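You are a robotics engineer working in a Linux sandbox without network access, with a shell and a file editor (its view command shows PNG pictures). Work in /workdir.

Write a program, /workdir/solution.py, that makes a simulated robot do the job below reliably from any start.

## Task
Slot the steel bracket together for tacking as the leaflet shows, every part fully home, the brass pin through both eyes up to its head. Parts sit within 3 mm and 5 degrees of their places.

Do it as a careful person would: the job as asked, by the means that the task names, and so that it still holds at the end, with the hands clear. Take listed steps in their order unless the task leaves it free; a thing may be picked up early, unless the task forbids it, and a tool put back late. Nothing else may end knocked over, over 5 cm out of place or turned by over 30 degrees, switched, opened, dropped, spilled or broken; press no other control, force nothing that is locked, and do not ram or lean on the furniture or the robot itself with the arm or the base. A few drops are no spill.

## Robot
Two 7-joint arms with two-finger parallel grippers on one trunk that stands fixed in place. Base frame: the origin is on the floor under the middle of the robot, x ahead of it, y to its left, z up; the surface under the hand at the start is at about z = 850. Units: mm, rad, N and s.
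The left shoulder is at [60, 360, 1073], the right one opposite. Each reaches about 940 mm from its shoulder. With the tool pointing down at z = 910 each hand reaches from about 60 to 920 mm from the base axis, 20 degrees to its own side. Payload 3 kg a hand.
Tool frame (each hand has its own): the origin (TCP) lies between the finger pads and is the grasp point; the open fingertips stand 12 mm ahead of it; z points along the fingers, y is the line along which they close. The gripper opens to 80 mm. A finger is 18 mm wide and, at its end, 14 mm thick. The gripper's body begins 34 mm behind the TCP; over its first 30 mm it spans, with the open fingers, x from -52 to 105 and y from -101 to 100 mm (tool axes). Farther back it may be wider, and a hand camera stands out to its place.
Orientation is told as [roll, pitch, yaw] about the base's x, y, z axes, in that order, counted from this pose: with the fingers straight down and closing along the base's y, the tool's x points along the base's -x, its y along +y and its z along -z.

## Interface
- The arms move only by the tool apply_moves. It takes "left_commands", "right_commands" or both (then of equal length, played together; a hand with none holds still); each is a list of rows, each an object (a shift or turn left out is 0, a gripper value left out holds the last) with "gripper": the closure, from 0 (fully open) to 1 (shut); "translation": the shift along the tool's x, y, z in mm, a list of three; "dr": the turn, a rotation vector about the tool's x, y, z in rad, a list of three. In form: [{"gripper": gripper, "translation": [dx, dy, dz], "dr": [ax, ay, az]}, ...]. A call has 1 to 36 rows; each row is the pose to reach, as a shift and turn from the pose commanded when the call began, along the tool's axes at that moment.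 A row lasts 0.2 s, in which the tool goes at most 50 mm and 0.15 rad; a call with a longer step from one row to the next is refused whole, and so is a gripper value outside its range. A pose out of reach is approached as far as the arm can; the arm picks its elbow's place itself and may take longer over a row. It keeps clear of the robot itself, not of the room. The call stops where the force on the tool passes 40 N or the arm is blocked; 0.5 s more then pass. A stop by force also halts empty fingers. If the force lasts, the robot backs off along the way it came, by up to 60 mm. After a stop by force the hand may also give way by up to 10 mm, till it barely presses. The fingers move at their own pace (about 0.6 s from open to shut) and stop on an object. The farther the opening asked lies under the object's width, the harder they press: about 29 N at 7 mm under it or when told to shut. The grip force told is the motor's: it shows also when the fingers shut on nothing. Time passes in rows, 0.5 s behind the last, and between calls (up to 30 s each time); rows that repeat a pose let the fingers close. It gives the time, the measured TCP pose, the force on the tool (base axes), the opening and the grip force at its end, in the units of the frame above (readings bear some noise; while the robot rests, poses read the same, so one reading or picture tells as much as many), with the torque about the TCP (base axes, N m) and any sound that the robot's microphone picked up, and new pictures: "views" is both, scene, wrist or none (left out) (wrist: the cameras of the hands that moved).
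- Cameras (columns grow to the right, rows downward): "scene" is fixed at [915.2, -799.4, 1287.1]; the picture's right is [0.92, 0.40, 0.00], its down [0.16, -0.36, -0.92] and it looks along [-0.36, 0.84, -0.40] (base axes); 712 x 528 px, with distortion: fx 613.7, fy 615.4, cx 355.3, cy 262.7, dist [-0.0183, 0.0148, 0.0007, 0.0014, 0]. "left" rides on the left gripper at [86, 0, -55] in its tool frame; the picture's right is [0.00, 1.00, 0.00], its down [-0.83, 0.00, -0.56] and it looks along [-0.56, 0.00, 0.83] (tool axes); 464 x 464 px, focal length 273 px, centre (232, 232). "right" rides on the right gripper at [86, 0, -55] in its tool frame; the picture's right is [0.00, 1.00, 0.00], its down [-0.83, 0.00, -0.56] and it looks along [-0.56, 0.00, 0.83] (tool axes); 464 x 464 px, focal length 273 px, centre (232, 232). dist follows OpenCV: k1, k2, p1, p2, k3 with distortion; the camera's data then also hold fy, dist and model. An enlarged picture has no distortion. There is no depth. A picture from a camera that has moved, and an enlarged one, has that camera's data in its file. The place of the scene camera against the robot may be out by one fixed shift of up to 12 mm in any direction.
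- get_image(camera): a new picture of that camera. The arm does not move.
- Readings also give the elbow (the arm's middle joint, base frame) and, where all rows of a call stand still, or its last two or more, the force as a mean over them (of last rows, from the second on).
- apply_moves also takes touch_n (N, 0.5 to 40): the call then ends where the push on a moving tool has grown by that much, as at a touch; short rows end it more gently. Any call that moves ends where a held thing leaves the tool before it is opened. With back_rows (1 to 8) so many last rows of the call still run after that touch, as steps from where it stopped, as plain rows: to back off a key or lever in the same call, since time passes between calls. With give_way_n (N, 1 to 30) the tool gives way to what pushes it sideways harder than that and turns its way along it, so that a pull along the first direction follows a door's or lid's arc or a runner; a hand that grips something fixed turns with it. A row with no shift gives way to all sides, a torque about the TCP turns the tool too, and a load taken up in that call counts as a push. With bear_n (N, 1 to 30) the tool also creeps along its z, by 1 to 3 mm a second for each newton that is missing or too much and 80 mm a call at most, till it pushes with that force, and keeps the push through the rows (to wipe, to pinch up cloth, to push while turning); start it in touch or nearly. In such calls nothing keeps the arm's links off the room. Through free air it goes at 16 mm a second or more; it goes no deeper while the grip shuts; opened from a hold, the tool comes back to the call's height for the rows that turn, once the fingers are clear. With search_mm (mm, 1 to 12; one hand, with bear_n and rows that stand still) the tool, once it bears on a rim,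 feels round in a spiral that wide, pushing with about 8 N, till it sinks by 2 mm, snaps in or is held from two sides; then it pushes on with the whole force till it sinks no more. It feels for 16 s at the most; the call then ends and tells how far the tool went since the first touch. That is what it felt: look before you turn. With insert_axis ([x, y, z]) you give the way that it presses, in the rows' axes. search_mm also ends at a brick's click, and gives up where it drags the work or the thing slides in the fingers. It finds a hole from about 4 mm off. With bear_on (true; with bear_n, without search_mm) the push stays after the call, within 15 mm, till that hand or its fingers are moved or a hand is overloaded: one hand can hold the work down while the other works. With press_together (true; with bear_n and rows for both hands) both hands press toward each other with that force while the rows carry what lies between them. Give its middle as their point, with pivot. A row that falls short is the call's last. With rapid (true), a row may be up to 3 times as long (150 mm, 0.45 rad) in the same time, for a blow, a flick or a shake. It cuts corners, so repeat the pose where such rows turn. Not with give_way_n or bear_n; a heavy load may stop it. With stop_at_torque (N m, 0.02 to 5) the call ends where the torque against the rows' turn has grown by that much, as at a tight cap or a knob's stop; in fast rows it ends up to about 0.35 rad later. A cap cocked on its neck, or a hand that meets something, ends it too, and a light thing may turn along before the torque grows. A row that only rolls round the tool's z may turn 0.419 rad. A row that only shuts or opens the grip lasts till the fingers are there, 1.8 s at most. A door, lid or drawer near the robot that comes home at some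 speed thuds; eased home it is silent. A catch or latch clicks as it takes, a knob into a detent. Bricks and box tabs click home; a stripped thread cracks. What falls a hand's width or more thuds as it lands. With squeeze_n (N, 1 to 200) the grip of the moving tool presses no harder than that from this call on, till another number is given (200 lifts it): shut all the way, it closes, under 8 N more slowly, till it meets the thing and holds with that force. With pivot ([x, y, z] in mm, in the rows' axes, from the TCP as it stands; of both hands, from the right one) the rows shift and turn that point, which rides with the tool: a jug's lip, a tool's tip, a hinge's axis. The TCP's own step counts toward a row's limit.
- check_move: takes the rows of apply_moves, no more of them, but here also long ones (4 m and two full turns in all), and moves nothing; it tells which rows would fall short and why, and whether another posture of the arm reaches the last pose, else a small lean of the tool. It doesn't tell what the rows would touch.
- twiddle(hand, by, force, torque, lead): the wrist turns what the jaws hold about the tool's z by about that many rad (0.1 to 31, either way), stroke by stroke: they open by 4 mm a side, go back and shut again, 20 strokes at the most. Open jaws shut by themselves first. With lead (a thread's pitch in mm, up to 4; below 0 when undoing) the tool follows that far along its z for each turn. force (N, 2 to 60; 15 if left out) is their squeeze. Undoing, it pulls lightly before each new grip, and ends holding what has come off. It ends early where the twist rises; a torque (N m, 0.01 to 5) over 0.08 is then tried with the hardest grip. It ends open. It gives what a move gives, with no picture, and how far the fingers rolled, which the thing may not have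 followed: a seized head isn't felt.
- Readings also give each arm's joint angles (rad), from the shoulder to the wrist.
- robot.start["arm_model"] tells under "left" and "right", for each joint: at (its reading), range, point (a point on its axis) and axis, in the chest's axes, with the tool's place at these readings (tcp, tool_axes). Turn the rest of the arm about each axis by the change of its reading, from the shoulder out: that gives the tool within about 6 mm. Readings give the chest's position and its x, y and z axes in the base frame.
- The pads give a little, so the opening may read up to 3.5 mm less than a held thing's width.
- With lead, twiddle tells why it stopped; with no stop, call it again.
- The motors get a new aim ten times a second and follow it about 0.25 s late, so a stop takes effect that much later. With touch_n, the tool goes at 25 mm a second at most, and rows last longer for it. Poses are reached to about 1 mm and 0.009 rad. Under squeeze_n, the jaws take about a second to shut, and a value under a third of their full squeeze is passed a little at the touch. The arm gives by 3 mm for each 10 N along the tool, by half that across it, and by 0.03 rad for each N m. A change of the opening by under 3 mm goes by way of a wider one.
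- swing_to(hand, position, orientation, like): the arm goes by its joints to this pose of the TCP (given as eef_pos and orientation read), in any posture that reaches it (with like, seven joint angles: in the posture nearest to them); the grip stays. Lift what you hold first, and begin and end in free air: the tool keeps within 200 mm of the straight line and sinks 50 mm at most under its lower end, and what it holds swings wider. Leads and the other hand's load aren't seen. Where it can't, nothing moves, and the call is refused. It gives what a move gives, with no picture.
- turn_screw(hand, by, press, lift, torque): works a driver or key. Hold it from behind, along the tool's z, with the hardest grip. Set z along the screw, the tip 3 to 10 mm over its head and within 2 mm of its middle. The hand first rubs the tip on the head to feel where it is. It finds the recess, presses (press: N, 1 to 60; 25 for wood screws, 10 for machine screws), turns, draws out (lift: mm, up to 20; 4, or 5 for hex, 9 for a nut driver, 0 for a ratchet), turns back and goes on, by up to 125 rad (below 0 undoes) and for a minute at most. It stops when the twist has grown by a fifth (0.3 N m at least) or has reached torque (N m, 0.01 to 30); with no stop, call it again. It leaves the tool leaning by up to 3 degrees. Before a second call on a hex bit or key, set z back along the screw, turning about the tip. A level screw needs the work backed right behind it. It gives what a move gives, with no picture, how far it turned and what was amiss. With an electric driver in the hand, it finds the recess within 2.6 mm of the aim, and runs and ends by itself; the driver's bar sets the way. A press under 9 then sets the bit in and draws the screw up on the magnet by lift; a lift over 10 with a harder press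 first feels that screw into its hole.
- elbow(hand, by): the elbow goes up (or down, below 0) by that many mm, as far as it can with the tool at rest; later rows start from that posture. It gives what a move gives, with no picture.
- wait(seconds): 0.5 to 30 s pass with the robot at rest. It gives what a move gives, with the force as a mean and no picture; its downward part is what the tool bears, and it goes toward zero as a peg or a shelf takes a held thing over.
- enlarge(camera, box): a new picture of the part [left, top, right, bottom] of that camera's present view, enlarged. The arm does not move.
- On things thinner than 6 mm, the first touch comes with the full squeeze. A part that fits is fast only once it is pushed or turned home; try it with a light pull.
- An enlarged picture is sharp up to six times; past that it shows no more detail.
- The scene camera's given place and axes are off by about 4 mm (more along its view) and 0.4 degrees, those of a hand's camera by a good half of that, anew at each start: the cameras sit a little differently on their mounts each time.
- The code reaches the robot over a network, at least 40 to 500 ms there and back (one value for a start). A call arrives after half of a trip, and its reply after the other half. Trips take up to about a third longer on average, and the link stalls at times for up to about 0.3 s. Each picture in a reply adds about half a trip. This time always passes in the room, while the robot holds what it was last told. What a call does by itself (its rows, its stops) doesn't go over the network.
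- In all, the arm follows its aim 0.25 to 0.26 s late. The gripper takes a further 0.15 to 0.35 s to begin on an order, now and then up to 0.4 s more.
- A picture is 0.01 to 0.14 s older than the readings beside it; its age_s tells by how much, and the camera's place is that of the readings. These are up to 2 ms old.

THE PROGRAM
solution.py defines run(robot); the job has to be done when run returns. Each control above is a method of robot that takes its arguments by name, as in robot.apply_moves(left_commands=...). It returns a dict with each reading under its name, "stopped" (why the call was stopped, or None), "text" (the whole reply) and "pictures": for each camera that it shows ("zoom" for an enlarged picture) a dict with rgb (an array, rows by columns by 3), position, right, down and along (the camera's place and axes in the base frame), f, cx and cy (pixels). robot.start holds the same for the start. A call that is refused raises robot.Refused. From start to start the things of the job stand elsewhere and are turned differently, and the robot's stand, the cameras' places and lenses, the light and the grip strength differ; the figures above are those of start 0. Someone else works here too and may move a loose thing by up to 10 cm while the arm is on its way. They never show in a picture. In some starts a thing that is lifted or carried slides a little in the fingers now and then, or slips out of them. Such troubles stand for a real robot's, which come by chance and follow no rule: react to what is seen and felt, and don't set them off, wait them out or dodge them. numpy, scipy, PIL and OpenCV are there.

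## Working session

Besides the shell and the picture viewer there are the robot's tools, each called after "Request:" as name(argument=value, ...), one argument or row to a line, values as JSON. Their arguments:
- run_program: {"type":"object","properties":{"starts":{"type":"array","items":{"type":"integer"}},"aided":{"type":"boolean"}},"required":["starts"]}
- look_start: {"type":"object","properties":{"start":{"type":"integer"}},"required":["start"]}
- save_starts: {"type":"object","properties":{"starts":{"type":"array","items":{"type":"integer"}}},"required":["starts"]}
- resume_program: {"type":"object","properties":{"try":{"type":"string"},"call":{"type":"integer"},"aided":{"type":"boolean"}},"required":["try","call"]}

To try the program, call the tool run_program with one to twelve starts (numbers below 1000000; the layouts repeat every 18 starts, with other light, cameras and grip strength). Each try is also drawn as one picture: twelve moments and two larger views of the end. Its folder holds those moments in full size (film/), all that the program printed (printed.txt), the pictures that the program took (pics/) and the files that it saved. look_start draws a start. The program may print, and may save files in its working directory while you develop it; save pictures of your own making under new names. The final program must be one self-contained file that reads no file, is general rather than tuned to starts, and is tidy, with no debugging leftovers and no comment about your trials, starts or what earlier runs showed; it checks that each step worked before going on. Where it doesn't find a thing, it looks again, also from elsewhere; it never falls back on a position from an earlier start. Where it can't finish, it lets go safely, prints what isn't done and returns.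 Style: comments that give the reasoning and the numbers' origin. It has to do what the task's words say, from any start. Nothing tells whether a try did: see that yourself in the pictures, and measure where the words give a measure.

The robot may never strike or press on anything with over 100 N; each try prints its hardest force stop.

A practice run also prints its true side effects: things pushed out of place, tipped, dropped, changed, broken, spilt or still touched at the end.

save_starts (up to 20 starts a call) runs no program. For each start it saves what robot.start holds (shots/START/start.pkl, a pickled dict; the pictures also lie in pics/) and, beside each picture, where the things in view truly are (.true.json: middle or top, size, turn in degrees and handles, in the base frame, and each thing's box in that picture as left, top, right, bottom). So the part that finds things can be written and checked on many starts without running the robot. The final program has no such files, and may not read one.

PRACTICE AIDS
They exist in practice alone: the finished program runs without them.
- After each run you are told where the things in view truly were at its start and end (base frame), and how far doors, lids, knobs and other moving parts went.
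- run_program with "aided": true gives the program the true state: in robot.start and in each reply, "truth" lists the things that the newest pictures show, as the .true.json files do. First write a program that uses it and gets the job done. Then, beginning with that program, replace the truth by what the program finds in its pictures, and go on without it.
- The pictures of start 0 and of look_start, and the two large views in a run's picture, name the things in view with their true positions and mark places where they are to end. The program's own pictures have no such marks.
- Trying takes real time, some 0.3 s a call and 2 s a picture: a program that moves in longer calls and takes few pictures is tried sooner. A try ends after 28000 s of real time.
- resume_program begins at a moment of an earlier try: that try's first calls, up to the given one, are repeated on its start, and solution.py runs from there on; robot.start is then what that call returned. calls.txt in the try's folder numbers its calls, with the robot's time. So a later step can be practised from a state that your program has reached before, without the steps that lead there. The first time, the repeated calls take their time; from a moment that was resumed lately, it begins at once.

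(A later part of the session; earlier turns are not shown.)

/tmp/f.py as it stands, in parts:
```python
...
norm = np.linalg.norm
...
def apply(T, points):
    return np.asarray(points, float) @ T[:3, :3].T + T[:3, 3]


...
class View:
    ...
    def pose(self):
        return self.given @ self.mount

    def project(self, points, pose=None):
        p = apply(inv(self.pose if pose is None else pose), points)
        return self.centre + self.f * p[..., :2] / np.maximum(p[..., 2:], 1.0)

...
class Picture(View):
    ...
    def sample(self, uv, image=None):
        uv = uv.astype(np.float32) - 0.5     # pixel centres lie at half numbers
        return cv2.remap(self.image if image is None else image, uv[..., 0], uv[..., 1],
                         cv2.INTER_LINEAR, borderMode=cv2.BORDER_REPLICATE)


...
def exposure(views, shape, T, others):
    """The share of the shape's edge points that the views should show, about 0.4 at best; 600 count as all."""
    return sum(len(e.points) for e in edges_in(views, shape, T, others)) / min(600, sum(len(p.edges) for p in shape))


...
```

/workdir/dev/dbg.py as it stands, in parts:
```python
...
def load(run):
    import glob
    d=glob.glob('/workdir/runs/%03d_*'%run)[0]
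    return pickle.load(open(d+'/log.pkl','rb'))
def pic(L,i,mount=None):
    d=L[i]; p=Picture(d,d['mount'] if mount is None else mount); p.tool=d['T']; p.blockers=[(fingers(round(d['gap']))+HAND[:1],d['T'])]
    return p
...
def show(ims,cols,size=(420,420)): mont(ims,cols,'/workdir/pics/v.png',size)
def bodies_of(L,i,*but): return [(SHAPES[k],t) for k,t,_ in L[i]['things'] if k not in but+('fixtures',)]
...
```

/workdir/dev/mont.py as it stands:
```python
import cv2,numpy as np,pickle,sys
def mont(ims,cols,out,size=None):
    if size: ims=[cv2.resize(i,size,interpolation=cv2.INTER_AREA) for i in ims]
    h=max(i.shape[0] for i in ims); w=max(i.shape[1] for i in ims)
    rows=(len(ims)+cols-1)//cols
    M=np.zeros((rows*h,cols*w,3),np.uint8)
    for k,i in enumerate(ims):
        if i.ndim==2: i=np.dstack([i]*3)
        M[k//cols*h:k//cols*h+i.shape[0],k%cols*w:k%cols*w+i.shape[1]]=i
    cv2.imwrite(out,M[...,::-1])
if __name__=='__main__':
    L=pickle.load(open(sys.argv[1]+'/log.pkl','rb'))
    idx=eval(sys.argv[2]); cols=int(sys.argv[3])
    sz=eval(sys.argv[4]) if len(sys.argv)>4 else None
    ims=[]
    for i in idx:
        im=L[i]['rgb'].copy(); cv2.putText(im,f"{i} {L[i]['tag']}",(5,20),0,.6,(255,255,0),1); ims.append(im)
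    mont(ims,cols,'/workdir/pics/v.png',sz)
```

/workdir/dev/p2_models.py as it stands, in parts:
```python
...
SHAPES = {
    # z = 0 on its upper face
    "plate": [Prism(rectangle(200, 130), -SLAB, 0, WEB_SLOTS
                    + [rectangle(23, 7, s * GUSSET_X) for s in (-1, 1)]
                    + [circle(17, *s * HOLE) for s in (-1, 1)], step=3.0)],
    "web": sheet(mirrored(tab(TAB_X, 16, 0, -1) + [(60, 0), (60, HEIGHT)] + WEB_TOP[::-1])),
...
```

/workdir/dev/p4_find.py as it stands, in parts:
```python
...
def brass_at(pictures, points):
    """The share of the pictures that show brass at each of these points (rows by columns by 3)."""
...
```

```bash
cd /workdir/dev; cat p8_job.py | head -310
```

```text
# ---------------------------------------------------------------------------
# The job.
# ---------------------------------------------------------------------------
# Where a part waits for its last measurement, in its seat's frame: about 8 mm short of the
# first touch. A gusset's back meets the outer rib, so it comes down 4 mm farther out.
WAITING = {"web": (0, 0, 16), "rib": (0, 0, 58), "gusset": (4, 0, 18), "boss": (0, 0, 16),
           "deck": (0, 0, 17), "lug": (0, 0, 16), "pin": (-56, 0, 0)}
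SETBACKS = 7        # allowed for each part


class Job(Bench):
    margin = 0.0    # asked of the plate's place on top of the usual, once that has proved too tight

    # -- taking and leaving --------------------------------------------------
    def grasp(self, thing, plan):
        arm = plan.arm
        self.calibrate(arm)
        thing.T = plan.turned
        self.travel(arm, self.overhead(arm, thing.T @ inv(plan.grip)), gap=opening(plan.width), rest=3)
        self.sight([arm.picture(widened(thing.points, 12))], thing)
        take = thing.T @ inv(plan.grip)
        stopped = arm.move(self.overhead(arm, take), take, step=8, touch_n=6, rest=1)
        if stopped and arm.pose[2, 3] > take[2, 3] + 2:
            note("touched on the way down", to_twist(inv(take) @ arm.pose), arm.force)
            raise Lost(thing)
        arm.set_gap(0)
        note("gripped", thing.kind, arm.gap, to_twist(inv(take) @ arm.pose), arm.force)
        # The pads give, so the gap may read up to 3.5 mm under the part's width.
        if not -4 < arm.gap - plan.width < 2.5:
            arm.set_gap(opening(plan.width))
            raise Lost(thing)
        arm.hold(thing, plan)
        thing.origin = thing.T

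    def pick(self, thing, plan):
        arm = plan.arm
        self.grasp(thing, plan)
        clear = arm.aim
        if thing.kind == "pin" and any(norm(lug.middle - thing.middle) < 35 for lug in self.seated("lug")):
            clear = thing.T @ shift(-50) @ inv(thing.T) @ arm.aim    # it is caught in an eye
            self.expect(arm, arm.move(clear, step=4, touch_n=10))
        self.expect(arm, arm.move(self.overhead(arm, clear), step=15))

    def release(self, arm):
        arm.part = None
        arm.set_gap(min(arm.width + 10, FULL_GAP))
        self.expect(arm, arm.move(raised(arm.aim, 25), self.overhead(arm, raised(arm.aim, 50)), step=15, rest=3))

    def set_down(self, arm, goal, resting):
        """Lowers the load to the goal till it touches; it will then lie as `resting`."""
        part = arm.part
        self.travel(arm, raised(goal, 20) @ inv(arm.grip), rest=3)
        self.sight_load(arm, [arm.picture(widened(part.points, 15))])
        if part.kind in RAIL_LENGTH and goal[2, 2] > 0.8:     # it has to find the gap between its rails
            self.lower(arm, goal, 0, 22)
        else:
            put = goal @ inv(arm.grip)
            arm.move(raised(put, 10), raised(put, -9), step=2.5, touch_n=3)
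            self.expect(arm, None)
        note("set down", part.kind, to_twist(inv(goal) @ part.T))
        self.release(arm)
        part.T = resting
        self.sight([arm.picture(widened(part.points, 15))], part, 10, 0.15)

    # -- putting in ----------------------------------------------------------
    def home(self, kind, seat, pictures):
        """The seat's pose as these pictures show it. Lugs and pin follow the deck, which has play."""
        T = self.sight(pictures, self.plate)
        if kind in ("lug", "pin"):
            deck = self.seated("deck")[0]
            seen = self.sight(pictures, deck, 2.5 if T is not None else 7, 0.02)
            if T is None or seen is not None:
                yaw = heading(self.plate.T) + wrap(heading(deck.T) - heading(self.plate.T), PI)
                T = flat(*deck.place, yaw) @ inv(deck.seat)
        return (self.plate.T if T is None else T) @ seat

    def measure(self, arm, seat):
        """The seat and the load in pictures from one pose, so that the camera's errors cancel."""
        pictures = [arm.picture(), arm.picture(widened(arm.part.points, 10))]
        self.sight_load(arm, pictures[1:])
        return self.home(arm.part.kind, seat, pictures[:1])

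    def approach(self, arm, seat):
        """Goes above the seat, by way of a look past the load if that hides the plate from there."""
        def above():
            return self.overhead(arm, self.plate.T @ seat @ shift(*WAITING[arm.part.kind]) @ inv(arm.grip))

        def shown(T):
            return exposure([arm.view(T)], *self.plate.body, self.bodies(self.plate, arm.part))
        if shown(above()) < 2.5 * HIDDEN:
            room = Room(self.things(arm.part))
            poses = [self.overhead(arm, raised(above() @ shift(x, y), 20)) for x in (0, -50) for y in (-80, 80)]
            poses = [T for T in poses if arm.reaches(T) and room(arm, T, arm.gap) > 15]
            if poses:
                self.sight([self.look(arm, max(poses, key=shown))], self.plate)
        self.travel(arm, above(), rest=3)

    def insert(self, arm, seat, turned):
        """Brings the load home in the seat, turned as given (both in the plate's frame), and lets go."""
        part = arm.part
        out, _, height = WAITING[part.kind]
        self.approach(arm, turned)
        home = self.measure(arm, turned)
        for _ in range(2):
            T = home @ shift(out, 0, height) @ inv(arm.grip)
            self.expect(arm, arm.move(raised(T, max(0.0, arm.aim[2, 3] - T[2, 3])), T, step=8, touch_n=6, rest=3))
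            home = self.measure(arm, turned)
            if self.slide_pin(arm, home) if part.kind == "pin" else self.lower(arm, home, out, height):
                return self.leave(arm, seat, home)
            back = home[:3, :3] @ [out, 0, height] - (part.place - home[:3, 3])
            self.expect(arm, arm.move(shift(*back * ((1, 1, 0) if part.kind == "pin" else UP)) @ arm.aim, step=8))
        raise Trouble(f"the {part.kind} does not go home")

    def lower(self, arm, home, out, height):
        """Lowers the load into its slots, feeling round if it meets their rim. True if it is down."""
        def tool(x, z):
            return home @ shift(x, 0, z) @ inv(arm.grip)

        def left():
            self.expect(arm, None)
            return arm.part.place[2] - home[2, 3]
        stopped = arm.move(tool(out, height - 4), tool(out / 10, height - 6), tool(0, -9), step=2.5, touch_n=7)
        note("touch", left(), to_twist(inv(home) @ arm.part.T), arm.force, bool(stopped))
        if left() > 2.5:
            arm.play([arm.aim] * 2, bear_n=14, search_mm=3, insert_axis=(-arm.aim[2, :3]).tolist())
            note("search", to_twist(inv(home) @ arm.part.T), arm.force, str(arm.reply["stopped"])[25:90])
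        # On the rim it would stand 6 mm or more too high.
        return left() < 3.5

    def slide_pin(self, arm, home):
        """Slides the pin along its axis, less hard than would push the bracket away. True if it is in."""
        stopped = arm.move(home @ inv(arm.grip), step=2.5, touch_n=6, rest=2)
        self.expect(arm, None)
        note("pin", to_twist(inv(home) @ arm.part.T), arm.force, bool(stopped))
        return norm(arm.part.place - home[:3, 3]) < 3

    def nudge_pin(self, arm, pin, seat):
        """Looks at the pin from the side, and pushes its head on to the lug. Returns the seat's pose.

        The shut fingers push and do not grip, since a gripped pin would drag the lugs over.
        """
        tool = shift(z=5) @ turn(*to_twist(inv(arm.grip))[3:])
        tips = apply(tool, hand_points(0))
        tool = shift(-PIN_HEAD - tips[np.abs(tips[:, 2]) < 7, 0].max()) @ tool
        for beyond in (0.5, 1.2, 1.9, None):
            pictures = self.close_looks(pin, 2)
            home = self.home("pin", seat, pictures)
            self.sight(pictures, pin, 7, 0.03)
            short = -apply(inv(home), pin.place)[0]
            note("pin short", short)
            # At 9 mm short, its point is out of the far eye.
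            if beyond is None or not 1.2 < short < 9:
                return home
            behind = home @ shift(-short - 6) @ tool
            self.travel(arm, self.overhead(arm, behind), gap=0)
            self.expect(arm, arm.move(behind, step=8, touch_n=6, rest=2))
            arm.move(home @ shift(beyond) @ tool, step=1.5, touch_n=4, rest=2)
            pin.T = home
            self.expect(arm, arm.move(behind, self.overhead(arm, behind), step=15))

    def leave(self, arm, seat, home):
        """Lets go of a part that feels home, and checks by eye that it is."""
        part = arm.part
        dragged = (part.place - home[:3, 3]) * [1, 1, 0]
        if norm(dragged) > 3:   # the feeling round has taken the plate along
            self.carry(self.plate, shift(*dragged) @ self.plate.T)
        turned = min((seat @ symmetry for symmetry in SYMMETRIES[part.kind]),
                     key=lambda T: norm(inv(self.plate.T @ T)[:3, :3] @ part.T[:3, :3] - np.eye(3)))
        part.T, arm.part = self.plate.T @ turned, None
        try:
            self.release(arm)
            if part.kind == "pin":
                home = self.nudge_pin(arm, part, turned)
            else:
                part.T = home = self.home(part.kind, turned, [arm.picture()])
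                if self.sight([arm.picture(widened(part.points, 10))], part, 4, 0.03) is None:
                    self.sight(self.close_looks(part, 1), part, 4, 0.03)
        except Lost:
            raise Lost(part)
        note("seated", part.kind, to_twist(inv(home) @ part.T))
        if not in_place(part, home):
            raise Lost(part)
        part.seat = seat
        if part.kind != "deck":
            part.T = home

    # -- making room ---------------------------------------------------------
    def shortfall(self, stances):
        """How far the plate is from where an upright hand gets both each loose part and its seat."""
        # Hand and wrist stand out some 130 mm from the plate's middle, whichever way they are turned.
        worst = 130 - self.to_tall_things(stances[..., 0])
        if self.loose("gusset"):    # at the outer ribs and the gussets, the hand's body reaches to these corners
            corners = [x * point.real + y * point.imag * 1j for point in (145 + 32j, 105 + 101j)
                       for x in (-1, 1) for y in (-1, 1)]
            worst = np.maximum(worst, 12 - self.to_fixtures(placed(stances, corners)).min(-1))
        for part in self.loose():
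            seats = placed(stances, [point_of(seat[:2, 3]) for seat in SEATS[part.kind]])
            far = np.array([np.abs(seats - point_of(arm.shoulder)) for arm in self.arms])
            if part.kind == "boss":     # these two can be laid down on the way, and so change hands
                far = far.min(0).max(-1)
            elif part.kind == "pin":
                far = far.max(-1).min(0) + 50
            else:
                to_part = np.array([arm.distance(part.place) for arm in self.arms])
                far = far[to_part <= max(EASY_REACH, to_part.min())].max(-1).min(0)
            worst = np.maximum(worst, far - EASY_REACH)
        return worst + self.margin

    def plan_leg(self, leg):
        """The arm and the angles of towing_pose that suit this leg best, or None."""
        way = self.plate.T[:3, :2] @ [leg[1].real, leg[1].imag]
        # A hook's roll lifts the other finger 7 mm clear.
        choices = ((np.arange(-5, 6) * 0.2, [0.52], (PI, 0), (-0.085, 0.085)) if leg[2]
                   else ([0], (0.1, 0.3, 0.5), (PI, 0), [0]))
        options = []
        for arm, angles in itertools.product(self.arms, itertools.product(*choices)):
            T = towing_pose(self.plate.T, leg, *angles)
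            poses = [raised(T, 60)] + [shift(*(s * way)) @ T for s in (0, 0.33, 0.67, 1)]
            if arm.reaches(*poses):
                # With the forearm in line with the tool the wrist has to spin to keep the pose.
                cost = abs(angles[0]) + angles[1] + 0.4 * (angles[2] == 0) + 0.3 * (not arm.calibrated) + 5 * max(
                    0, *(arm.posture(p)[1] @ p[:3, 2] - 0.8 for p in poses))
                options.append((cost, arm, angles, poses))
        now = stance_of(self.plate.T)
        room = Room(self.things(self.plate, *(b for b in self.loose("boss") if outside(now, point_of(b.place)) < 25)),
                    table=False)
        for _, arm, angles, poses in sorted(options, key=lambda option: option[0]):
            if all(room(arm, p, FULL_GAP) > 6 for p in poses):
                return arm, angles
        return None

    def plan_tow(self):
        """The first leg with its arm and angles, and the plate's whole track; None if it may or must stay."""
        now = stance_of(self.plate.T)
        least = self.clearance(placed(now, PLATE_RIM)).min()
        if self.seated("boss") or (self.shortfall(now) < 0 and least > 10):
            return None
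        planned = functools.lru_cache(lambda k: self.plan_leg(LEGS[k]))
        bosses = np.array([point_of(boss.place) for boss in self.loose("boss")])
        tracks, chosen = now[None, None], np.zeros((1, 0), int)
        # A beam search: every leg is tried on the 200 best tracks so far.
        for _ in range(8):
            n, k = np.indices((len(tracks), len(LEGS))).reshape(2, -1)
            (middle, spin), (points, ways, hooks) = tracks[n, -1].T, LEGS[k].T
            points, slack = middle + spin * points, 0.8 * hooks.real
            # The hand leans against the way, and gains up to 110 mm of reach if that is outward.
            fine = np.any([np.abs(out) < EASY_REACH + 110 * np.cos(np.maximum(np.abs(np.angle(-spin * ways / out)) - slack, 0))
                           for out in (points - point_of(arm.shoulder) for arm in self.arms)], axis=0)
            fine &= (hooks != 0) | (self.to_rack(points) > 45)
            if chosen.size:
                fine &= np.isin(chosen[n, 0], [first for first in np.unique(chosen[:, 0]) if planned(first)])
            n, k = n[fine], k[fine]
            legs = towed(tracks[n, -1], LEGS[k])
            room = self.clearance(placed(legs, PLATE_RIM)).min(-1)
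            fine = room.min(1) > min(20, least - 2)
            tracks, chosen = np.concatenate([tracks[n], legs], axis=1)[fine], np.c_[chosen[n], k][fine]
            lack = np.maximum(self.shortfall(tracks[:, -1]) + 15, 30 - room[fine, -1])
            in_the_way = (outside(tracks[:, :, None], bosses).min(1) < 30).sum(1)
            order = np.argsort(np.maximum(lack, -20) + 100 * in_the_way + 10 * LEGS[chosen, 2].real.sum(1))
            for i in order[lack[order] < 0]:
                if planned(chosen[i, 0]):
                    return (LEGS[chosen[i, 0]], *planned(chosen[i, 0])), tracks[i]
            cells = np.round(tracks[order, -1] * [1 / 15, 4])
            keep = order[np.sort(np.unique(cells, axis=0, return_index=True)[1])[:200]]
            tracks, chosen = tracks[keep], chosen[keep]
        return None

    def tow(self, leg, arm, angles):
        """Slides the plate along one leg."""
        self.calibrate(arm)
        note("hook", arm.side, np.round(leg), np.array(angles))
        self.travel(arm, self.overhead(arm, towing_pose(self.plate.T, leg, *angles)), gap=FULL_GAP, rest=3)
        self.sight([arm.picture()], self.plate)
        T, before = towing_pose(self.plate.T, leg, *angles), stance_of(self.plate.T)
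        # The plate slides under 5 to 8 N; about twice that keeps a hook in its hole.
        options = dict(bear_n=13, insert_axis=(-T[2, :3]).tolist()) if leg[2] else {}
        self.expect(arm, arm.move(self.overhead(arm, T), raised(T, 4 if leg[2] else 0), step=8, touch_n=6))
        if leg[2]:
            arm.play([arm.aim] * 6, **options)
            if T[2, 3] - arm.pose[2, 3] < 3:    # a corner of the fingertip is on the rim
                note("rim", T[2, 3] - arm.pose[2, 3])
                arm.play([arm.aim] * 2, search_mm=4, **options)
        note("hooked", T[2, 3] - arm.pose[2, 3], arm.force)
        start, idle = point_of(arm.pose[:2, 3]), 0 if leg[2] else 7
        way = before[1] * leg[1] * (1 + idle / abs(leg[1]))
        # The plate's edge lifts a rake by some 2 mm, so that is aimed at the table once it bears.
        low = raised(arm.aim, 0 if leg[2] else TABLE_Z + 0.5 - apply(arm.pose, hand_points(FULL_GAP))[:, 2].min())
        stopped = arm.move(*(shift(s * way.real, s * way.imag) @ low for s in (12 / abs(way), 1)), step=5, **options)
        note("towed", T[2, 3] - arm.pose[2, 3], arm.force, stopped)
        share = max(0, abs(point_of(arm.pose[:2, 3]) - start) - idle) / abs(leg[1])
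        self.carry(self.plate, pose_of(towed(before, leg * [1, share, 1])[-1], TABLE_Z + SLAB))
        self.expect(arm, arm.move(raised(arm.aim, 15), self.overhead(arm, raised(arm.aim, 80)), step=20, rest=3))
        try:
            self.sight([arm.picture()], self.plate, 20, 0.2)
        except Lost:    # the fingers slipped on the way
            note("tow slipped")
            T = self.viewpoint(arm, self.plate.place, 0, 350)
            self.find_plate([arm.picture() if T is None else self.look(arm, T)])

    def free_spots(self, boss, track, margin):
        """Spots of the table for the boss, this far from other things and the plate's track; the best first."""
        spots = CHART[::5, ::5, 0] + 1j * CHART[::5, ::5, 1]
        free = (self.clearance(spots) > margin) & (outside(track[:, None, None], spots).min(0) > margin + 12)
        for other in self.loose():
            free &= np.abs(spots - point_of(other.middle)) > (40 if other is boss else margin + 25)
        # It is best where an upright hand can take it on to the plate, and not on one of the table's holes.
        onward = np.min([np.maximum(np.abs(spots - point_of(arm.shoulder)), abs(track[-1, 0] - point_of(arm.shoulder)))
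                         for arm in self.arms], axis=0)
        awkward = np.maximum(onward + 25 - EASY_REACH, 115 - self.to_tall_things(spots))
        clutter = np.where(self.clutter > 0, self.clutter, 0.03)
```

```bash
cd /workdir/dev; sed -n 311,600p p8_job.py
```

```text
        clutter = cv2.dilate(clutter, np.ones((15, 15)))[::5, ::5]
        cost = np.abs(spots - point_of(boss.place)) + 30 * np.maximum(awkward, 0) + 3000 * clutter
        found = []
        for spot in spots[free][np.argsort(cost[free])]:
            if all(abs(spot - other) > 50 for other in found):
                found.append(spot)
                yield np.array([spot.real, spot.imag, TABLE_Z])

    def park(self, boss, track):
        """Stands the boss upright on the table, clear of the plate's track."""
        def stand(thing, spot):
            # It would tip at 0.6 rad, so one that lay on its side may be let go 0.25 aslant.
            goals = [shift(*spot) @ turn(z=yaw) @ shift(z=8 * abs(tilt)) @ turn(y=tilt) @ shift(z=TAB)
                     for yaw in np.arange(24) * PI / 12 for tilt in ([0] if thing.T[2, 2] > 0.8 else [-0.25, 0.25])]
            return plan_transfer(self.arms, thing, goals, self.things(boss))
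        for spot in itertools.islice(self.free_spots(boss, track, 32), 6):
            plan = stand(boss, spot)
            if plan:
                note("park", plan.arm.side, plan.cost, spot, lean_of(plan.turned @ inv(plan.grip)))
                self.pick(boss, plan)
                return self.set_down(plan.arm, plan.goal, shift(*spot + TAB * UP))
        # With no room for a leaning hand, it is first laid in the open, its top toward the arm.
        for spot in itertools.islice(self.free_spots(boss, track, 50), 6):
            bearing = min(self.arms, key=lambda arm: arm.distance(spot)).bearing(spot)
            for off in (0, 0.7, -0.7):
                lying = flat(*spot + 12 * UP, bearing + off) @ turn(y=-PI / 2)
                plan = stand(Thing("boss", lying), spot) and plan_transfer(
                    self.arms, boss, [lying @ symmetry for symmetry in SYMMETRIES["boss"]], self.things(boss),
                    HOLDS["boss"] + BOSS_BY_ITS_ENDS)
                if plan:
                    note("park lying", plan.arm.side, plan.cost, spot, plan.width)
                    self.pick(boss, plan)
                    return self.set_down(plan.arm, plan.goal, lying)
        raise Trouble("there is no way to move a boss aside")

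    def make_room(self):
        """Gets the plate within reach, and the bosses off it and out of its way."""
        for _ in range(14):
            leg, track = self.plan_tow() or (None, stance_of(self.plate.T)[None])
            # A boss is 12 mm in radius; the fingers that take it need some 15 more.
            bosses = [b for b in self.loose("boss") if outside(track, point_of(b.place)).min() < (25 if leg else 16)]
            if bosses:
                self.park(min(bosses, key=lambda b: min(arm.distance(b.place) for arm in self.arms)), track)
            elif leg:
                self.tow(*leg)
            else:
                return
        raise Trouble("the plate could not be brought within reach")

    def relay_pin(self, pin, goals):
        """The leaflet leaves no room to take the pin by its head, so it first goes onto empty rails."""
        best = None
        for (kind, slot), half in itertools.product(RACKED[:5], HALF_TURNS):
            # On the rails' edges the head's axis lies 22 mm above the board, the point 5 mm lower.
            goal = self.rack.T @ shift(*slot[:2, 3], 22) @ half @ shift(-13.5)
            resting = Thing("pin", goal @ shift(z=-0.3) @ turn(y=0.11))
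            onward = plan_transfer(self.arms, resting, goals, self.things(pin))
            first = onward and plan_transfer(self.arms, pin, [goal], self.things(pin), PIN_BY_ITS_ENDS)
            if first and (best is None or first.cost + onward.cost < best[0]):
                best = (first.cost + onward.cost, first, resting.T)
        if best is None:
            raise Trouble("no hand gets at the pin")
        _, plan, resting = best
        self.pick(pin, plan)
        self.set_down(plan.arm, plan.goal, resting)

    # -- picking up what has fallen ------------------------------------------
    def empty_rails(self, part):
        """Upright poses for a sheet between rails that are long enough, free and within reach."""
        slots = [self.rack.T @ shift(*slot[:2, 3], TAB * (part.kind != "rib")) @ half for kind, slot in RACKED
                 for half in HALF_TURNS if RAIL_LENGTH.get(kind, 0) > 0.8 * RAIL_LENGTH[part.kind]]
        return [T for T in slots if self.arms[0].distance(T[:3, 3]) < EASY_REACH - 20 and all(
            part.shape[0].distance(T, other.points, 10).min() > 8 for other in self.loose() if other is not part)]

    def hand_over(self, first, second):
        """Passes the load of the first plan's arm to that of the second."""
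        giver, taker, part = first.arm, second.arm, first.arm.part
        symmetry = inv(first.goal) @ second.turned
        self.travel(giver, first.goal @ inv(giver.grip), rest=3)
        self.travel(taker, part.T @ symmetry @ inv(second.grip) @ shift(z=-90), gap=opening(SHEET), rest=3)
        self.expect(taker, taker.move(taker.aim @ shift(z=45), step=15, touch_n=6, rest=3))
        pictures = [arm.picture(widened(part.points, 15)) for arm in self.arms]
        hands = [(fingers(round(arm.gap)) + HAND, arm.pose) for arm in self.arms]
        T, quality = settle(pictures, *part.body, hands)
        note("held out", to_twist(inv(part.T) @ T), quality)
        if quality > FOUND:
            part.T, giver.grip = T, inv(giver.pose) @ T
        turned = part.T @ symmetry
        self.expect(taker, taker.move(turned @ inv(second.grip), step=8, touch_n=6, rest=2))
        taker.set_gap(0)
        note("handed over", taker.gap, taker.force)
        if not SHEET - 4 < taker.gap < SHEET + 2.5:
            taker.set_gap(opening(SHEET))
            raise Trouble(f"the {part.kind} could not be passed to the other hand")
        giver.part, part.T = None, turned
        taker.hold(part, second)
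        part.origin = second.goal
        giver.set_gap(min(giver.width + 12, FULL_GAP))
        self.expect(giver, giver.move(giver.aim @ shift(z=-90), step=15))

    def slides(self, part):
        """Level ways along which a fallen part can slide, each with its pose at the end. Those that
        leave it the most room come first."""
        prism = part.shape[0]
        normal = (part.T @ prism.frame)[:3, 2]
        laid = shift(*part.middle) @ turn(*np.cross(normal * np.sign(normal[2]), UP)) @ shift(*-part.middle) @ part.T
        corner = part.middle[:2] - 200
        heights = relief(self.bodies(part), corner, 400)

        def under(points, chart=heights):
            u, v = np.round(points[..., :2] - corner).astype(int).T
            return chart[v, u].T
        face = part.middle + np.mgrid[-66:67:3, -66:67:3, 0:1].reshape(3, -1).T
        face = face[prism.distance(laid, face, 1) < 0]
        rim, outward = apply(part.T, prism.edges[:, :3]), prism.edges[:, 9:12] @ part.T[:3, :3].T
        found = []
        for length, k in itertools.product((14, 22, 32, 46, 70, 96), range(24)):
            way = length * level(heading(self.rack.T) + k * PI / 12)
            # No edge that goes ahead may run into anything, and its middle has to end up supported.
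            ahead = rim[outward @ way > 0.2 * length]
            path = ahead + np.linspace(3 / length, 1, length // 2)[:, None, None] * way
            floor = under(face + way)
            borne = cv2.convexHull((face[floor > floor.max() - 1, :2] - part.middle[:2]).astype(np.float32))
            if ((under(path) < np.maximum(ahead[:, 2], under(ahead)) + 2.5).all()
                    and self.to_edge(point_of(part.middle + way)) > 40
                    and cv2.pointPolygonTest(borne, (0, 0), True) > 4):
                free = cv2.distanceTransform((heights < floor.max() + 1).astype(np.uint8), cv2.DIST_L2, 3)
                found.append((0.1 * length - min(under(face + way, free).min(), 30), way,
                              shift(*way[:2], floor.max() + prism.half[2] - part.middle[2]) @ laid))
        return [slide[1:] for slide in sorted(found, key=lambda slide: slide[0])]

    def plan_push(self, part):
        """The arm, the shut hand's first pose, the way and the part's last pose for a push after which
        the fingers have room to take it. Failing that, the first push that can be made at all, or None."""
        room, with_part, fallback = Room(self.things(part)), Room(self.things()), None
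        for way, goal in self.slides(part):
            options = [(with_part.strain(arm, T, 0) + 10 * lean_of(T), arm, T)
                       for T in pushing_poses(part, unit(way)) for arm in self.arms]
            for cost, arm, T in sorted(options, key=lambda option: option[0]):
                poses = [shift(*s * way) @ T for s in np.linspace(0.2, 1, 5)]
                if cost < np.inf and arm.reaches(*poses) and all(room(arm, pose, 0) > 1 for pose in poses):
                    if plan_lifts(self.arms, Thing(part.kind, shift(*-6 * unit(way)) @ goal), room):
                        return arm, T, way, goal
                    fallback = fallback or (arm, T, way, goal)
                    break
        return fallback

    def push(self, part):
        """Slides a fallen part off what it leans on or lies against."""
        plan = self.plan_push(part)
        if plan is None:
            raise Trouble(f"no hand gets at a fallen {part.kind}")
        arm, T, way, goal = plan
        note("PUSH", part.kind, arm.side, way, lean_of(T))
        self.calibrate(arm)
        self.travel(arm, self.overhead(arm, T), gap=0, rest=2)
        self.expect(arm, arm.move(raised(T, 12), T, step=5, touch_n=4, rest=2))
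        # A sheet slides under 3 N, the rack under some 20.
        arm.move(shift(*way) @ T, step=4, touch_n=10, rest=2)
        gone = (arm.pose[:3, 3] - T[:3, 3]) @ unit(way) / norm(way)
        note("pushed", gone, arm.force)
        part.T = goal if gone > 0.5 else part.T
        back = shift(*-3 * unit(way)) @ arm.aim
        self.expect(arm, arm.move(back, self.overhead(arm, raised(back, 30)), step=15))
        self.examine(part)

    def stand_up(self, part):
        """Brings a fallen sheet upright into empty rails, or at least a step nearer to that."""
        goals, obstacles = self.empty_rails(part), self.things(part)
        plan = plan_transfer(self.arms, part, goals, obstacles, FALLEN_HOLDS[part.kind])
        plans = [plan] if plan else goals and plan_handover(
            self.arms, part, goals, obstacles, apply(self.rack.T, [0, -120, 170]))
        if not plans:
            return self.push(part)
        note("STAND UP", part.kind, [(p.arm.side, round(p.cost), p.width) for p in plans])
        self.calibrate(plans[-1].arm)
        self.pick(part, plans[0])
        if len(plans) > 1:
            self.hand_over(*plans)
        self.set_down(plans[-1].arm, plans[-1].goal, plans[-1].goal)

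    # -- the leaflet, step by step -------------------------------------------
    def install(self, kind):
        """Puts in one part of this kind, or does what has to come before that."""
        # What has fallen on to the plate would be in the way of the others.
        parts = [part for part in self.loose(kind) if kind != "boss"
                 and outside(stance_of(self.plate.T), point_of(part.points.T)).min() < 10]
        if not parts:
            self.make_room()
            parts = self.loose(kind)
        seats = [(seat, seat @ symmetry) for seat in self.free_seats(kind) for symmetry in SYMMETRIES[kind]]
        goals = [self.plate.T @ turned for _, turned in seats]
        plans = [(plan_transfer(self.arms, part, goals, self.things(part)), part) for part in parts]
        plans = [(plan, part) for plan, part in plans if plan]
        if not plans:
            return self.prepare(parts, goals)
        plan, part = min(plans, key=lambda option: option[0].cost)
        note("PLAN", kind, plan.arm.side, plan.cost, lean_of(plan.goal @ inv(plan.grip)))
        self.pick(part, plan)
        return self.insert(plan.arm, *next(seat for seat, goal in zip(seats, goals) if goal is plan.goal))

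    def prepare(self, parts, goals):
        """None of these parts can go straight to a goal, so one of them or the plate is moved first."""
        kind = parts[0].kind
        if kind == "pin":
            return self.relay_pin(parts[0], goals)
        if kind == "boss":
            return self.park(parts[0], stance_of(self.plate.T)[None])
        for part in parts + self.loose():
            racked = part.T[2, 2] > 0.97 and any(norm(part.place - (self.rack.T @ slot)[:3, 3]) < 12 for _, slot in RACKED)
            if not racked and part.kind in RAIL_LENGTH:
                return self.stand_up(part)
            if not racked and part.kind == "deck":
                return self.push(part)
        self.margin = 15 - (self.shortfall(stance_of(self.plate.T)) - self.margin)
        if not self.plan_tow():
            raise Trouble(f"no hand can bring a {kind} to its seat")
        return None

    def recover(self, trouble):
        """Empties the hands, then finds out how things stand."""
        for arm in self.arms:
            if arm.wound_up():
                self.unwind(arm)
            if arm.part:
                self.set_down(arm, arm.part.origin, arm.part.origin)
        doubtful = [trouble.thing] if isinstance(trouble, Lost) else []
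        # A sheet that falls over sweeps a boss along.
        self.survey([boss for part in doubtful if part.kind in RAIL_LENGTH for boss in self.loose("boss")
                     if norm(boss.place - part.place) < 100] + doubtful)

    def inspect(self):
        """A last look at the parts that nothing holds down; the others were seen as they were covered."""
        for part in self.seated("gusset") + self.seated("boss"):
            pictures = self.close_looks(part, 1, 40)
            self.sight(pictures, self.plate)
            self.sight(pictures, part, 4, 0.03)
            note("inspected", part.kind, to_twist(inv(self.plate.T @ part.seat) @ part.T)[:3])
            if not in_place(part, self.plate.T @ part.seat):
                raise Lost(part)

    def to_do(self):
        return [kind for kind, count in COUNT.items() for _ in range(count - len(self.seated(kind)))]

    def assemble(self):
        """Works through the leaflet. After a setback it takes stock, and goes on from how things stand."""
        setbacks, trouble, inspected = collections.Counter(), None, False
        while trouble or self.to_do() or not inspected:
            self.mind_time()
            try:
                if trouble or self.missing():
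                    self.recover(trouble)
                    trouble = None
                elif self.to_do():
                    self.install(self.to_do()[0])
                else:
                    inspected = True
                    self.inspect()
            except Trouble as new:
                note("SETBACK", new)
                trouble, step = new, len(self.to_do())
                setbacks[step] += 1
                if setbacks[step] > SETBACKS:
                    raise Stuck(str(new))

    def retire(self, arm):
        """Puts a load down, where it came from or else right under the hand, and takes the arm away."""
        with contextlib.suppress(Trouble):
            if arm.part:
                self.set_down(arm, arm.part.origin, arm.part.origin)
        with contextlib.suppress(Trouble):
            if arm.part:
                arm.move(raised(arm.aim, TABLE_Z - arm.part.points[:, 2].min()), step=5, touch_n=4)
                self.release(arm)
            self.stand_by(arm)


def run(robot):
    job = Job(robot)
    try:
        job.assemble()
        print("The bracket is together, ready for tacking.")
    except Exception as reason:     # whatever went wrong, the hands have to let go safely
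        print(f"Stopped: {reason}. Not done: {', '.join(job.to_do()) or 'the last check'}.")
    for arm in job.arms:
        job.retire(arm)
```

```bash
cd /workdir/dev; cat p3_vision.py | sed -n 1,248p | grep -v '^\s*$' | sed -n 60,230p; cat dbg.py | head -60
```

```text
class Edges:
    """The edges of a shape that one picture should show, as points with normals."""
    def __init__(self, picture, shape, T, others):
        self.picture = picture
        rows = np.vstack([prism.edges for prism in shape])
        to_eye = apply(inv(T), picture.pose[:3, 3]) - rows[:, :3]
        front1 = (rows[:, 6:9] * to_eye).sum(1) > 0
        front2 = (rows[:, 9:12] * to_eye).sum(1) > 0
        keep = (front1 != front2) | (front1 & (rows[:, 12] > 0))
        # An edge seen end on has no direction in the picture.
        keep &= np.abs((rows[:, 3:6] * to_eye).sum(1)) < 0.97 * norm(to_eye, axis=1)
        rows = rows[keep]
        lifted = apply(T, rows[:, :3] + 0.15 * (rows[:, 6:9] + rows[:, 9:12]))
        rows = rows[picture.shows(lifted, [(shape, T)] + list(others))]
        self.points = rows[:, :3]
        self.uv = picture.project(apply(T, self.points))
        along = picture.project(apply(T, self.points + 0.2 * rows[:, 3:6])) - self.uv
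        length = norm(along, axis=1)[:, None] + 1e-9
        self.normal = along[:, ::-1] / length * [-1, 1]
        self.stride = along / length * np.clip(length * 2, 0.6, 3)
        self.scale = picture.f / apply(inv(picture.pose) @ T, self.points)[:, 2]    # px a mm
    def offsets(self, T, pose=None):
        """How far (px) the edges move along their normals if the shape is at T."""
        return ((self.picture.project(apply(T, self.points), pose) - self.uv) * self.normal).sum(1)
    def weights(self, T, spans):
        """How much each point tells of a shift along the axes that have a span, from 0 to 1."""
        return norm([self.offsets(T @ shift(*axis)) / self.scale
                     for axis, span in zip(np.eye(3), spans) if span], axis=0)
    def match(self, spread):
        """The picture's edge within about `spread` mm of each point: its offset (px) and merit."""
        sigma = np.maximum(spread * self.scale, 1.2)[:, None]
        reach = int(np.clip(2.5 * np.median(sigma) + 3, 7, 60))
        steps = np.arange(-2 * reach - 1, 2 * reach + 2) / 2
        line = self.uv[:, None] + steps[:, None] * self.normal[:, None]
        colour = np.mean([self.picture.sample(line + k * self.stride[:, None])
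                          for k in (-2, -1, 0, 1, 2)], 0)
        change, steps = colour[:, 2:] - colour[:, :-2], steps[1:-1]
        g = np.hypot(change.mean(2), 1.5 * (change[..., 0] - change[..., 2]))
        noise = max(0.35, float(np.percentile(g, 30)))
        peak = np.zeros(g.shape, bool)
        peak[:, 1:-1] = (g[:, 1:-1] >= g[:, :-2]) & (g[:, 1:-1] > g[:, 2:])
        merit = peak * g ** 2 / (g ** 2 + (5 * noise) ** 2) * np.exp(-0.5 * (steps / sigma) ** 2)
        # A ripple on the flank of a stronger edge does not count.
        merit *= (g / (cv2.dilate(g, np.ones((1, 7), np.uint8)) + 1e-6)) ** 2
        rows, k = np.arange(len(g)), np.clip(merit.argmax(1), 1, g.shape[1] - 2)
        before, at, after = g[rows, k - 1], g[rows, k], g[rows, k + 1]
        fine = 0.25 * (before - after) / np.minimum(before - 2 * at + after, -1e-6)
        return steps[k] + np.clip(fine, -0.5, 0.5), merit[rows, k]
def edges_in(pictures, shape, T, others):
    found = [Edges(p, shape, T, others) for p in pictures]
    return [e for e in found if len(e.points) >= 4]
def search(pictures, shape, T, others, spans, step):
    """The best pose on a grid around T, and its mean edge score.
    spans: how far each of its six numbers may be out; step: the grid's width in mm.
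    """
    radius = max(norm(prism.edges[:, :3], axis=1).max() for prism in shape)
    steps = [step] * 3 + [1.5 * step / radius] * 3
    axes = [np.arange(-round(s / d), round(s / d) + 1) * d for s, d in zip(spans, steps)]
    twists = np.stack(np.meshgrid(*axes), -1).reshape(-1, 6)
    poses = np.tile(np.eye(4), (len(twists), 1, 1))
    poses[:, :3, :3] = Rotation.from_rotvec(twists[:, 3:]).as_matrix()
    poses[:, :3, 3] = twists[:, :3]
    poses = T @ poses
    total, count = np.zeros(len(poses)), 1
    for e in edges_in(pictures, shape, T, others):
        picture, thin = e.picture, 1 + len(e.points) * len(poses) // 2_000_000
        sigma = max(0.7, 0.5 * step * np.median(e.scale))
        field = cv2.GaussianBlur(picture.field, (0, 0), sigma) * np.hypot(1, 1.4 * sigma)
        seen = (inv(picture.pose) @ poses).astype(np.float32)
        p = e.points[::thin].astype(np.float32) @ seen[:, :3, :3].transpose(0, 2, 1) + seen[:, None, :3, 3]
        uv = picture.centre.astype(np.float32) + picture.f * p[..., :2] / np.maximum(p[..., 2:], 1)
        u, v = (np.clip(uv[..., k], 0, picture.size[k] - 1).astype(np.int32) for k in (0, 1))
        weights = e.weights(T, spans)
        total += thin * np.einsum("pnk,nk->p", field[v, u], (doubled(e.normal) * weights[:, None])[::thin])
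        count += weights.sum()
    best = np.argmax(total - 1e-6 * norm(twists / steps, axis=1))
    return poses[best], total[best] / count
def refine(pictures, shape, T, others, freedom, spreads=(1.0, 0.5, 0.3, 0.2)):
    """Draws the pose T onto the edges. freedom: how far each of its six numbers may be out."""
    start, freedom = T, np.maximum(freedom, 1e-5)
    for spread in spreads:
        sets = edges_in(pictures, shape, T, others)
        if not sets:
            break
        target, merit = np.concatenate([e.match(spread) for e in sets], axis=1)
        sigma = np.concatenate([np.maximum(spread * e.scale, 1.0) for e in sets]) * 0.6
        nudges = np.array([0.1, 0.1, 0.1, 0.002, 0.002, 0.002])
        J = np.column_stack([np.concatenate([e.offsets(T @ from_twist(d)) for e in sets])
                             for d in np.diag(nudges)]) / nudges
        so_far, step = to_twist(inv(start) @ T), np.zeros(6)
        for _ in range(6):
            weight = merit / sigma ** 2 / (1 + ((target - J @ step) / sigma) ** 2) ** 2
            step = np.linalg.solve(J.T @ (J * weight[:, None]) + np.diag(freedom ** -2.0),
                                   J.T @ (weight * target) - so_far / freedom ** 2)
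        T = T @ from_twist(step)
    return T
def support(pictures, shape, T, others, spans=(1, 1, 1)):
    """The share of the shape's edges in view that the pictures confirm."""
    confirmed, expected = 0, 10     # a handful of chance edges is no find
    for e in edges_in(pictures, shape, T, others):
        weights = e.weights(T, spans)
        confirmed, expected = confirmed + e.match(0.3)[1] @ weights, expected + weights.sum()
    return confirmed / expected
def exposure(views, shape, T, others):
    """The share of the shape's edge points that the views should show, about 0.4 at best; 600 count as all."""
    return sum(len(e.points) for e in edges_in(views, shape, T, others)) / min(600, sum(len(p.edges) for p in shape))
def fit(pictures, shape, T, others, spans, slack=(0.3, 0.3, 0.3, 0.001, 0.001, 0.001)):
    """The pose within the spans of T that suits the pictures best, and its support."""
    spans = np.array(spans, float)
    step = max(0.8, spans[:3].max() / 8)
    T = search(pictures, shape, T, others, spans, step)[0]
    if step > 1.3:
        T = search(pictures, shape, T, others, spans / 4, step / 2)[0]
    T = refine(pictures, shape, T, others, np.maximum(spans / 2, slack))
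    return T, support(pictures, shape, T, others)
def settle(pictures, shape, T, others):
    """The pose near T, free in all its six numbers, that suits the pictures best, and its support."""
    T = refine(pictures, shape, T, others, (4, 4, 4, 0.15, 0.15, 0.15), (2.5, 1.5, 1.0, 0.5, 0.3, 0.2))
    return T, support(pictures, shape, T, others)
def in_plane(T, normal, slide, spin):
    """Spans for a body at T that can slide and spin in the plane with this normal."""
    along = np.abs(normal @ T[:3, :3])
    along = along == along.max()
    return np.r_[~along * slide, along * spin]
def solve_mount(pictures, T, others):
    """The camera's true seat on the hand, from pictures of the plate (near T) from all sides."""
    shape, found = SHAPES["plate"], []
    for picture in pictures:
        own, quality = fit([picture], shape, T, others, (13, 13, 10, 0, 0, 0.03), (5, 5, 5, 0.02, 0.02, 0.02))
        note("  own", to_twist(inv(T) @ own), quality)
        if quality > SURE:
            edges = Edges(picture, shape, own, others)
            found.append((edges, *edges.match(0.2)))
    if len(found) < 2:
        return None
    # Unknowns: the plate's x, y and yaw, and the mount, which the task puts at 2 to 3 mm
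    # and a quarter of a degree out.
    expected = np.array([20, 20, 0.1, 2, 2, 2, 0.004, 0.004, 0.004])
    def plate(v):
        return T @ flat(v[0], v[1], 0, v[2])
    def residuals(v):
        return np.concatenate([v / expected] + [
            (e.offsets(plate(v), e.picture.given @ from_twist(v[3:])) - at) * np.sqrt(merit)
            for e, at, merit in found])
    v = least_squares(residuals, np.zeros(9), loss="soft_l1", f_scale=0.4, x_scale=expected).x
    return from_twist(v[3:]), plate(v)
import pickle,sys,glob
import numpy as np
np.set_printoptions(precision=3,suppress=True,linewidth=170)
for f in sorted(glob.glob('/workdir/dev/p[0-9]_*.py')): exec(compile(open(f).read(),f,'exec'))
from mont import mont
def overlay(p,bodies,others=(),k=1,dots=True):
    im=cv2.resize(p.rgb,None,fx=k,fy=k,interpolation=cv2.INTER_CUBIC) if k!=1 else p.rgb.copy()
    for i,(sh,T) in enumerate(bodies):
        e=Edges(p,sh,T,list(others)+[b for j,b in enumerate(bodies) if j!=i])
        if len(e.points)<1: continue
        d,m=e.match(.25)
        for uv,mm in zip(e.uv,m):
            cv2.circle(im,tuple(int(v) for v in np.round((uv*k-.5)*16)),14,(0,255,0) if mm>.4 else (255,0,0),-1,cv2.LINE_AA,4)
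    return im
def rectified(p,T,xr,yr,s,gridstep=10):
    xs=np.arange(xr[0],xr[1],1/s); ys=np.arange(yr[1],yr[0],-1/s)
    X,Y=np.meshgrid(xs,ys); uv=p.project(apply(T,np.stack([X,Y,0*X],-1)))
    im=p.sample(uv,p.rgb).copy(); g=im.copy()
    for x in np.arange(np.ceil(xr[0]/gridstep)*gridstep,xr[1],gridstep):
        u=int(round((x-xr[0])*s)); cv2.line(g,(u,0),(u,9999),(0,255,255)); cv2.putText(im,'%d'%x,(u+1,10),0,.33,(255,255,0))
    for y in np.arange(np.ceil(yr[0]/gridstep)*gridstep,yr[1],gridstep):
        v=int(round((yr[1]-y)*s)); cv2.line(g,(0,v),(9999,v),(0,255,255)); cv2.putText(im,'%d'%y,(1,v-1),0,.33,(255,255,0))
    return (im*.8+g*.2).astype(np.uint8)
def load(run):
    import glob
    d=glob.glob('/workdir/runs/%03d_*'%run)[0]
    return pickle.load(open(d+'/log.pkl','rb'))
def pic(L,i,mount=None):
    d=L[i]; p=Picture(d,d['mount'] if mount is None else mount); p.tool=d['T']; p.blockers=[(fingers(round(d['gap']))+HAND[:1],d['T'])]
    return p
def note(*a): print(*a)
def L_(run,n): return pickle.load(open(f'/workdir/runs/{run:03d}_start{n}/log.pkl','rb'))
def show(ims,cols,size=(420,420)): mont(ims,cols,'/workdir/pics/v.png',size)
def bodies_of(L,i,*but): return [(SHAPES[k],t) for k,t,_ in L[i]['things'] if k not in but+('fixtures',)]
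def truth(L,i,name): return [t for t in L[i]['truth'] or [] if name in t['name']]
```

```bash
cd /workdir/dev; cat > h6.py <<'E'
from dbg import *
import gc
cases=[]
for n,ps,th,kind,xy in pickle.load(open('strays.pkl','rb')):
    B=[(k,T) for k,T in th if k not in('pin','fixtures')]
    cases.append((str(n),[ps[j] for j in (1,2,3)],[T for k,T in th if k=='pin'][0],B))
cases=cases[:4]
for d in sorted(glob.glob('/workdir/runs/01[4-9]_*/log.pkl'))+['/workdir/runs/027_start129/log.pkl']:
    L=pickle.load(open(d,'rb')); sc=[]
    for i in range(9,len(L)):
        try: pin=[T for k,T,h in L[i]['things'] if k=='pin'][0]
        except Exception: continue
        if pin[2,3]>885: break
        p=pic(L,i); B=bodies_of(L,i,'pin'); e=exposure([p],SHAPES['pin'],pin,B)
        if e>.1: sc.append((e*p.f/norm(p.pose[:3,3]-pin[:3,3]),i))
    if len(sc)>2:
        idx=[]
        for _,i in sorted(sc)[::-1]:
            if len(idx)<3 and all(norm(L[i]['position']-L[j]['position'])>100 for j in idx): idx.append(i)
        th=L[idx[0]]['things']
        cases.append((d[14:26],[L[i] for i in idx],[T for k,T,h in th if k=='pin'][0],[(k,T) for k,T,h in th if k not in('pin','fixtures')]))
    del L; gc.collect()
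pickle.dump(cases,open('pins.pkl','wb')); print(len(cases))
ims=[]
for n,ps,T,B in cases[::2][:6]:
    for j in range(2):
        p=pic(ps,j); g=np.mgrid[-50:50:.5,-50:50:.5,0:1].reshape(3,200,200).T+[13,0,0]; pts=apply(T,g)
        ims+=[p.sample(p.project(pts),p.rgb),np.dstack([brass_at([p],pts)*255]*3).astype(np.uint8)]
show(ims,8,(200,200))
E
python3 h6.py
```

```text
9
```

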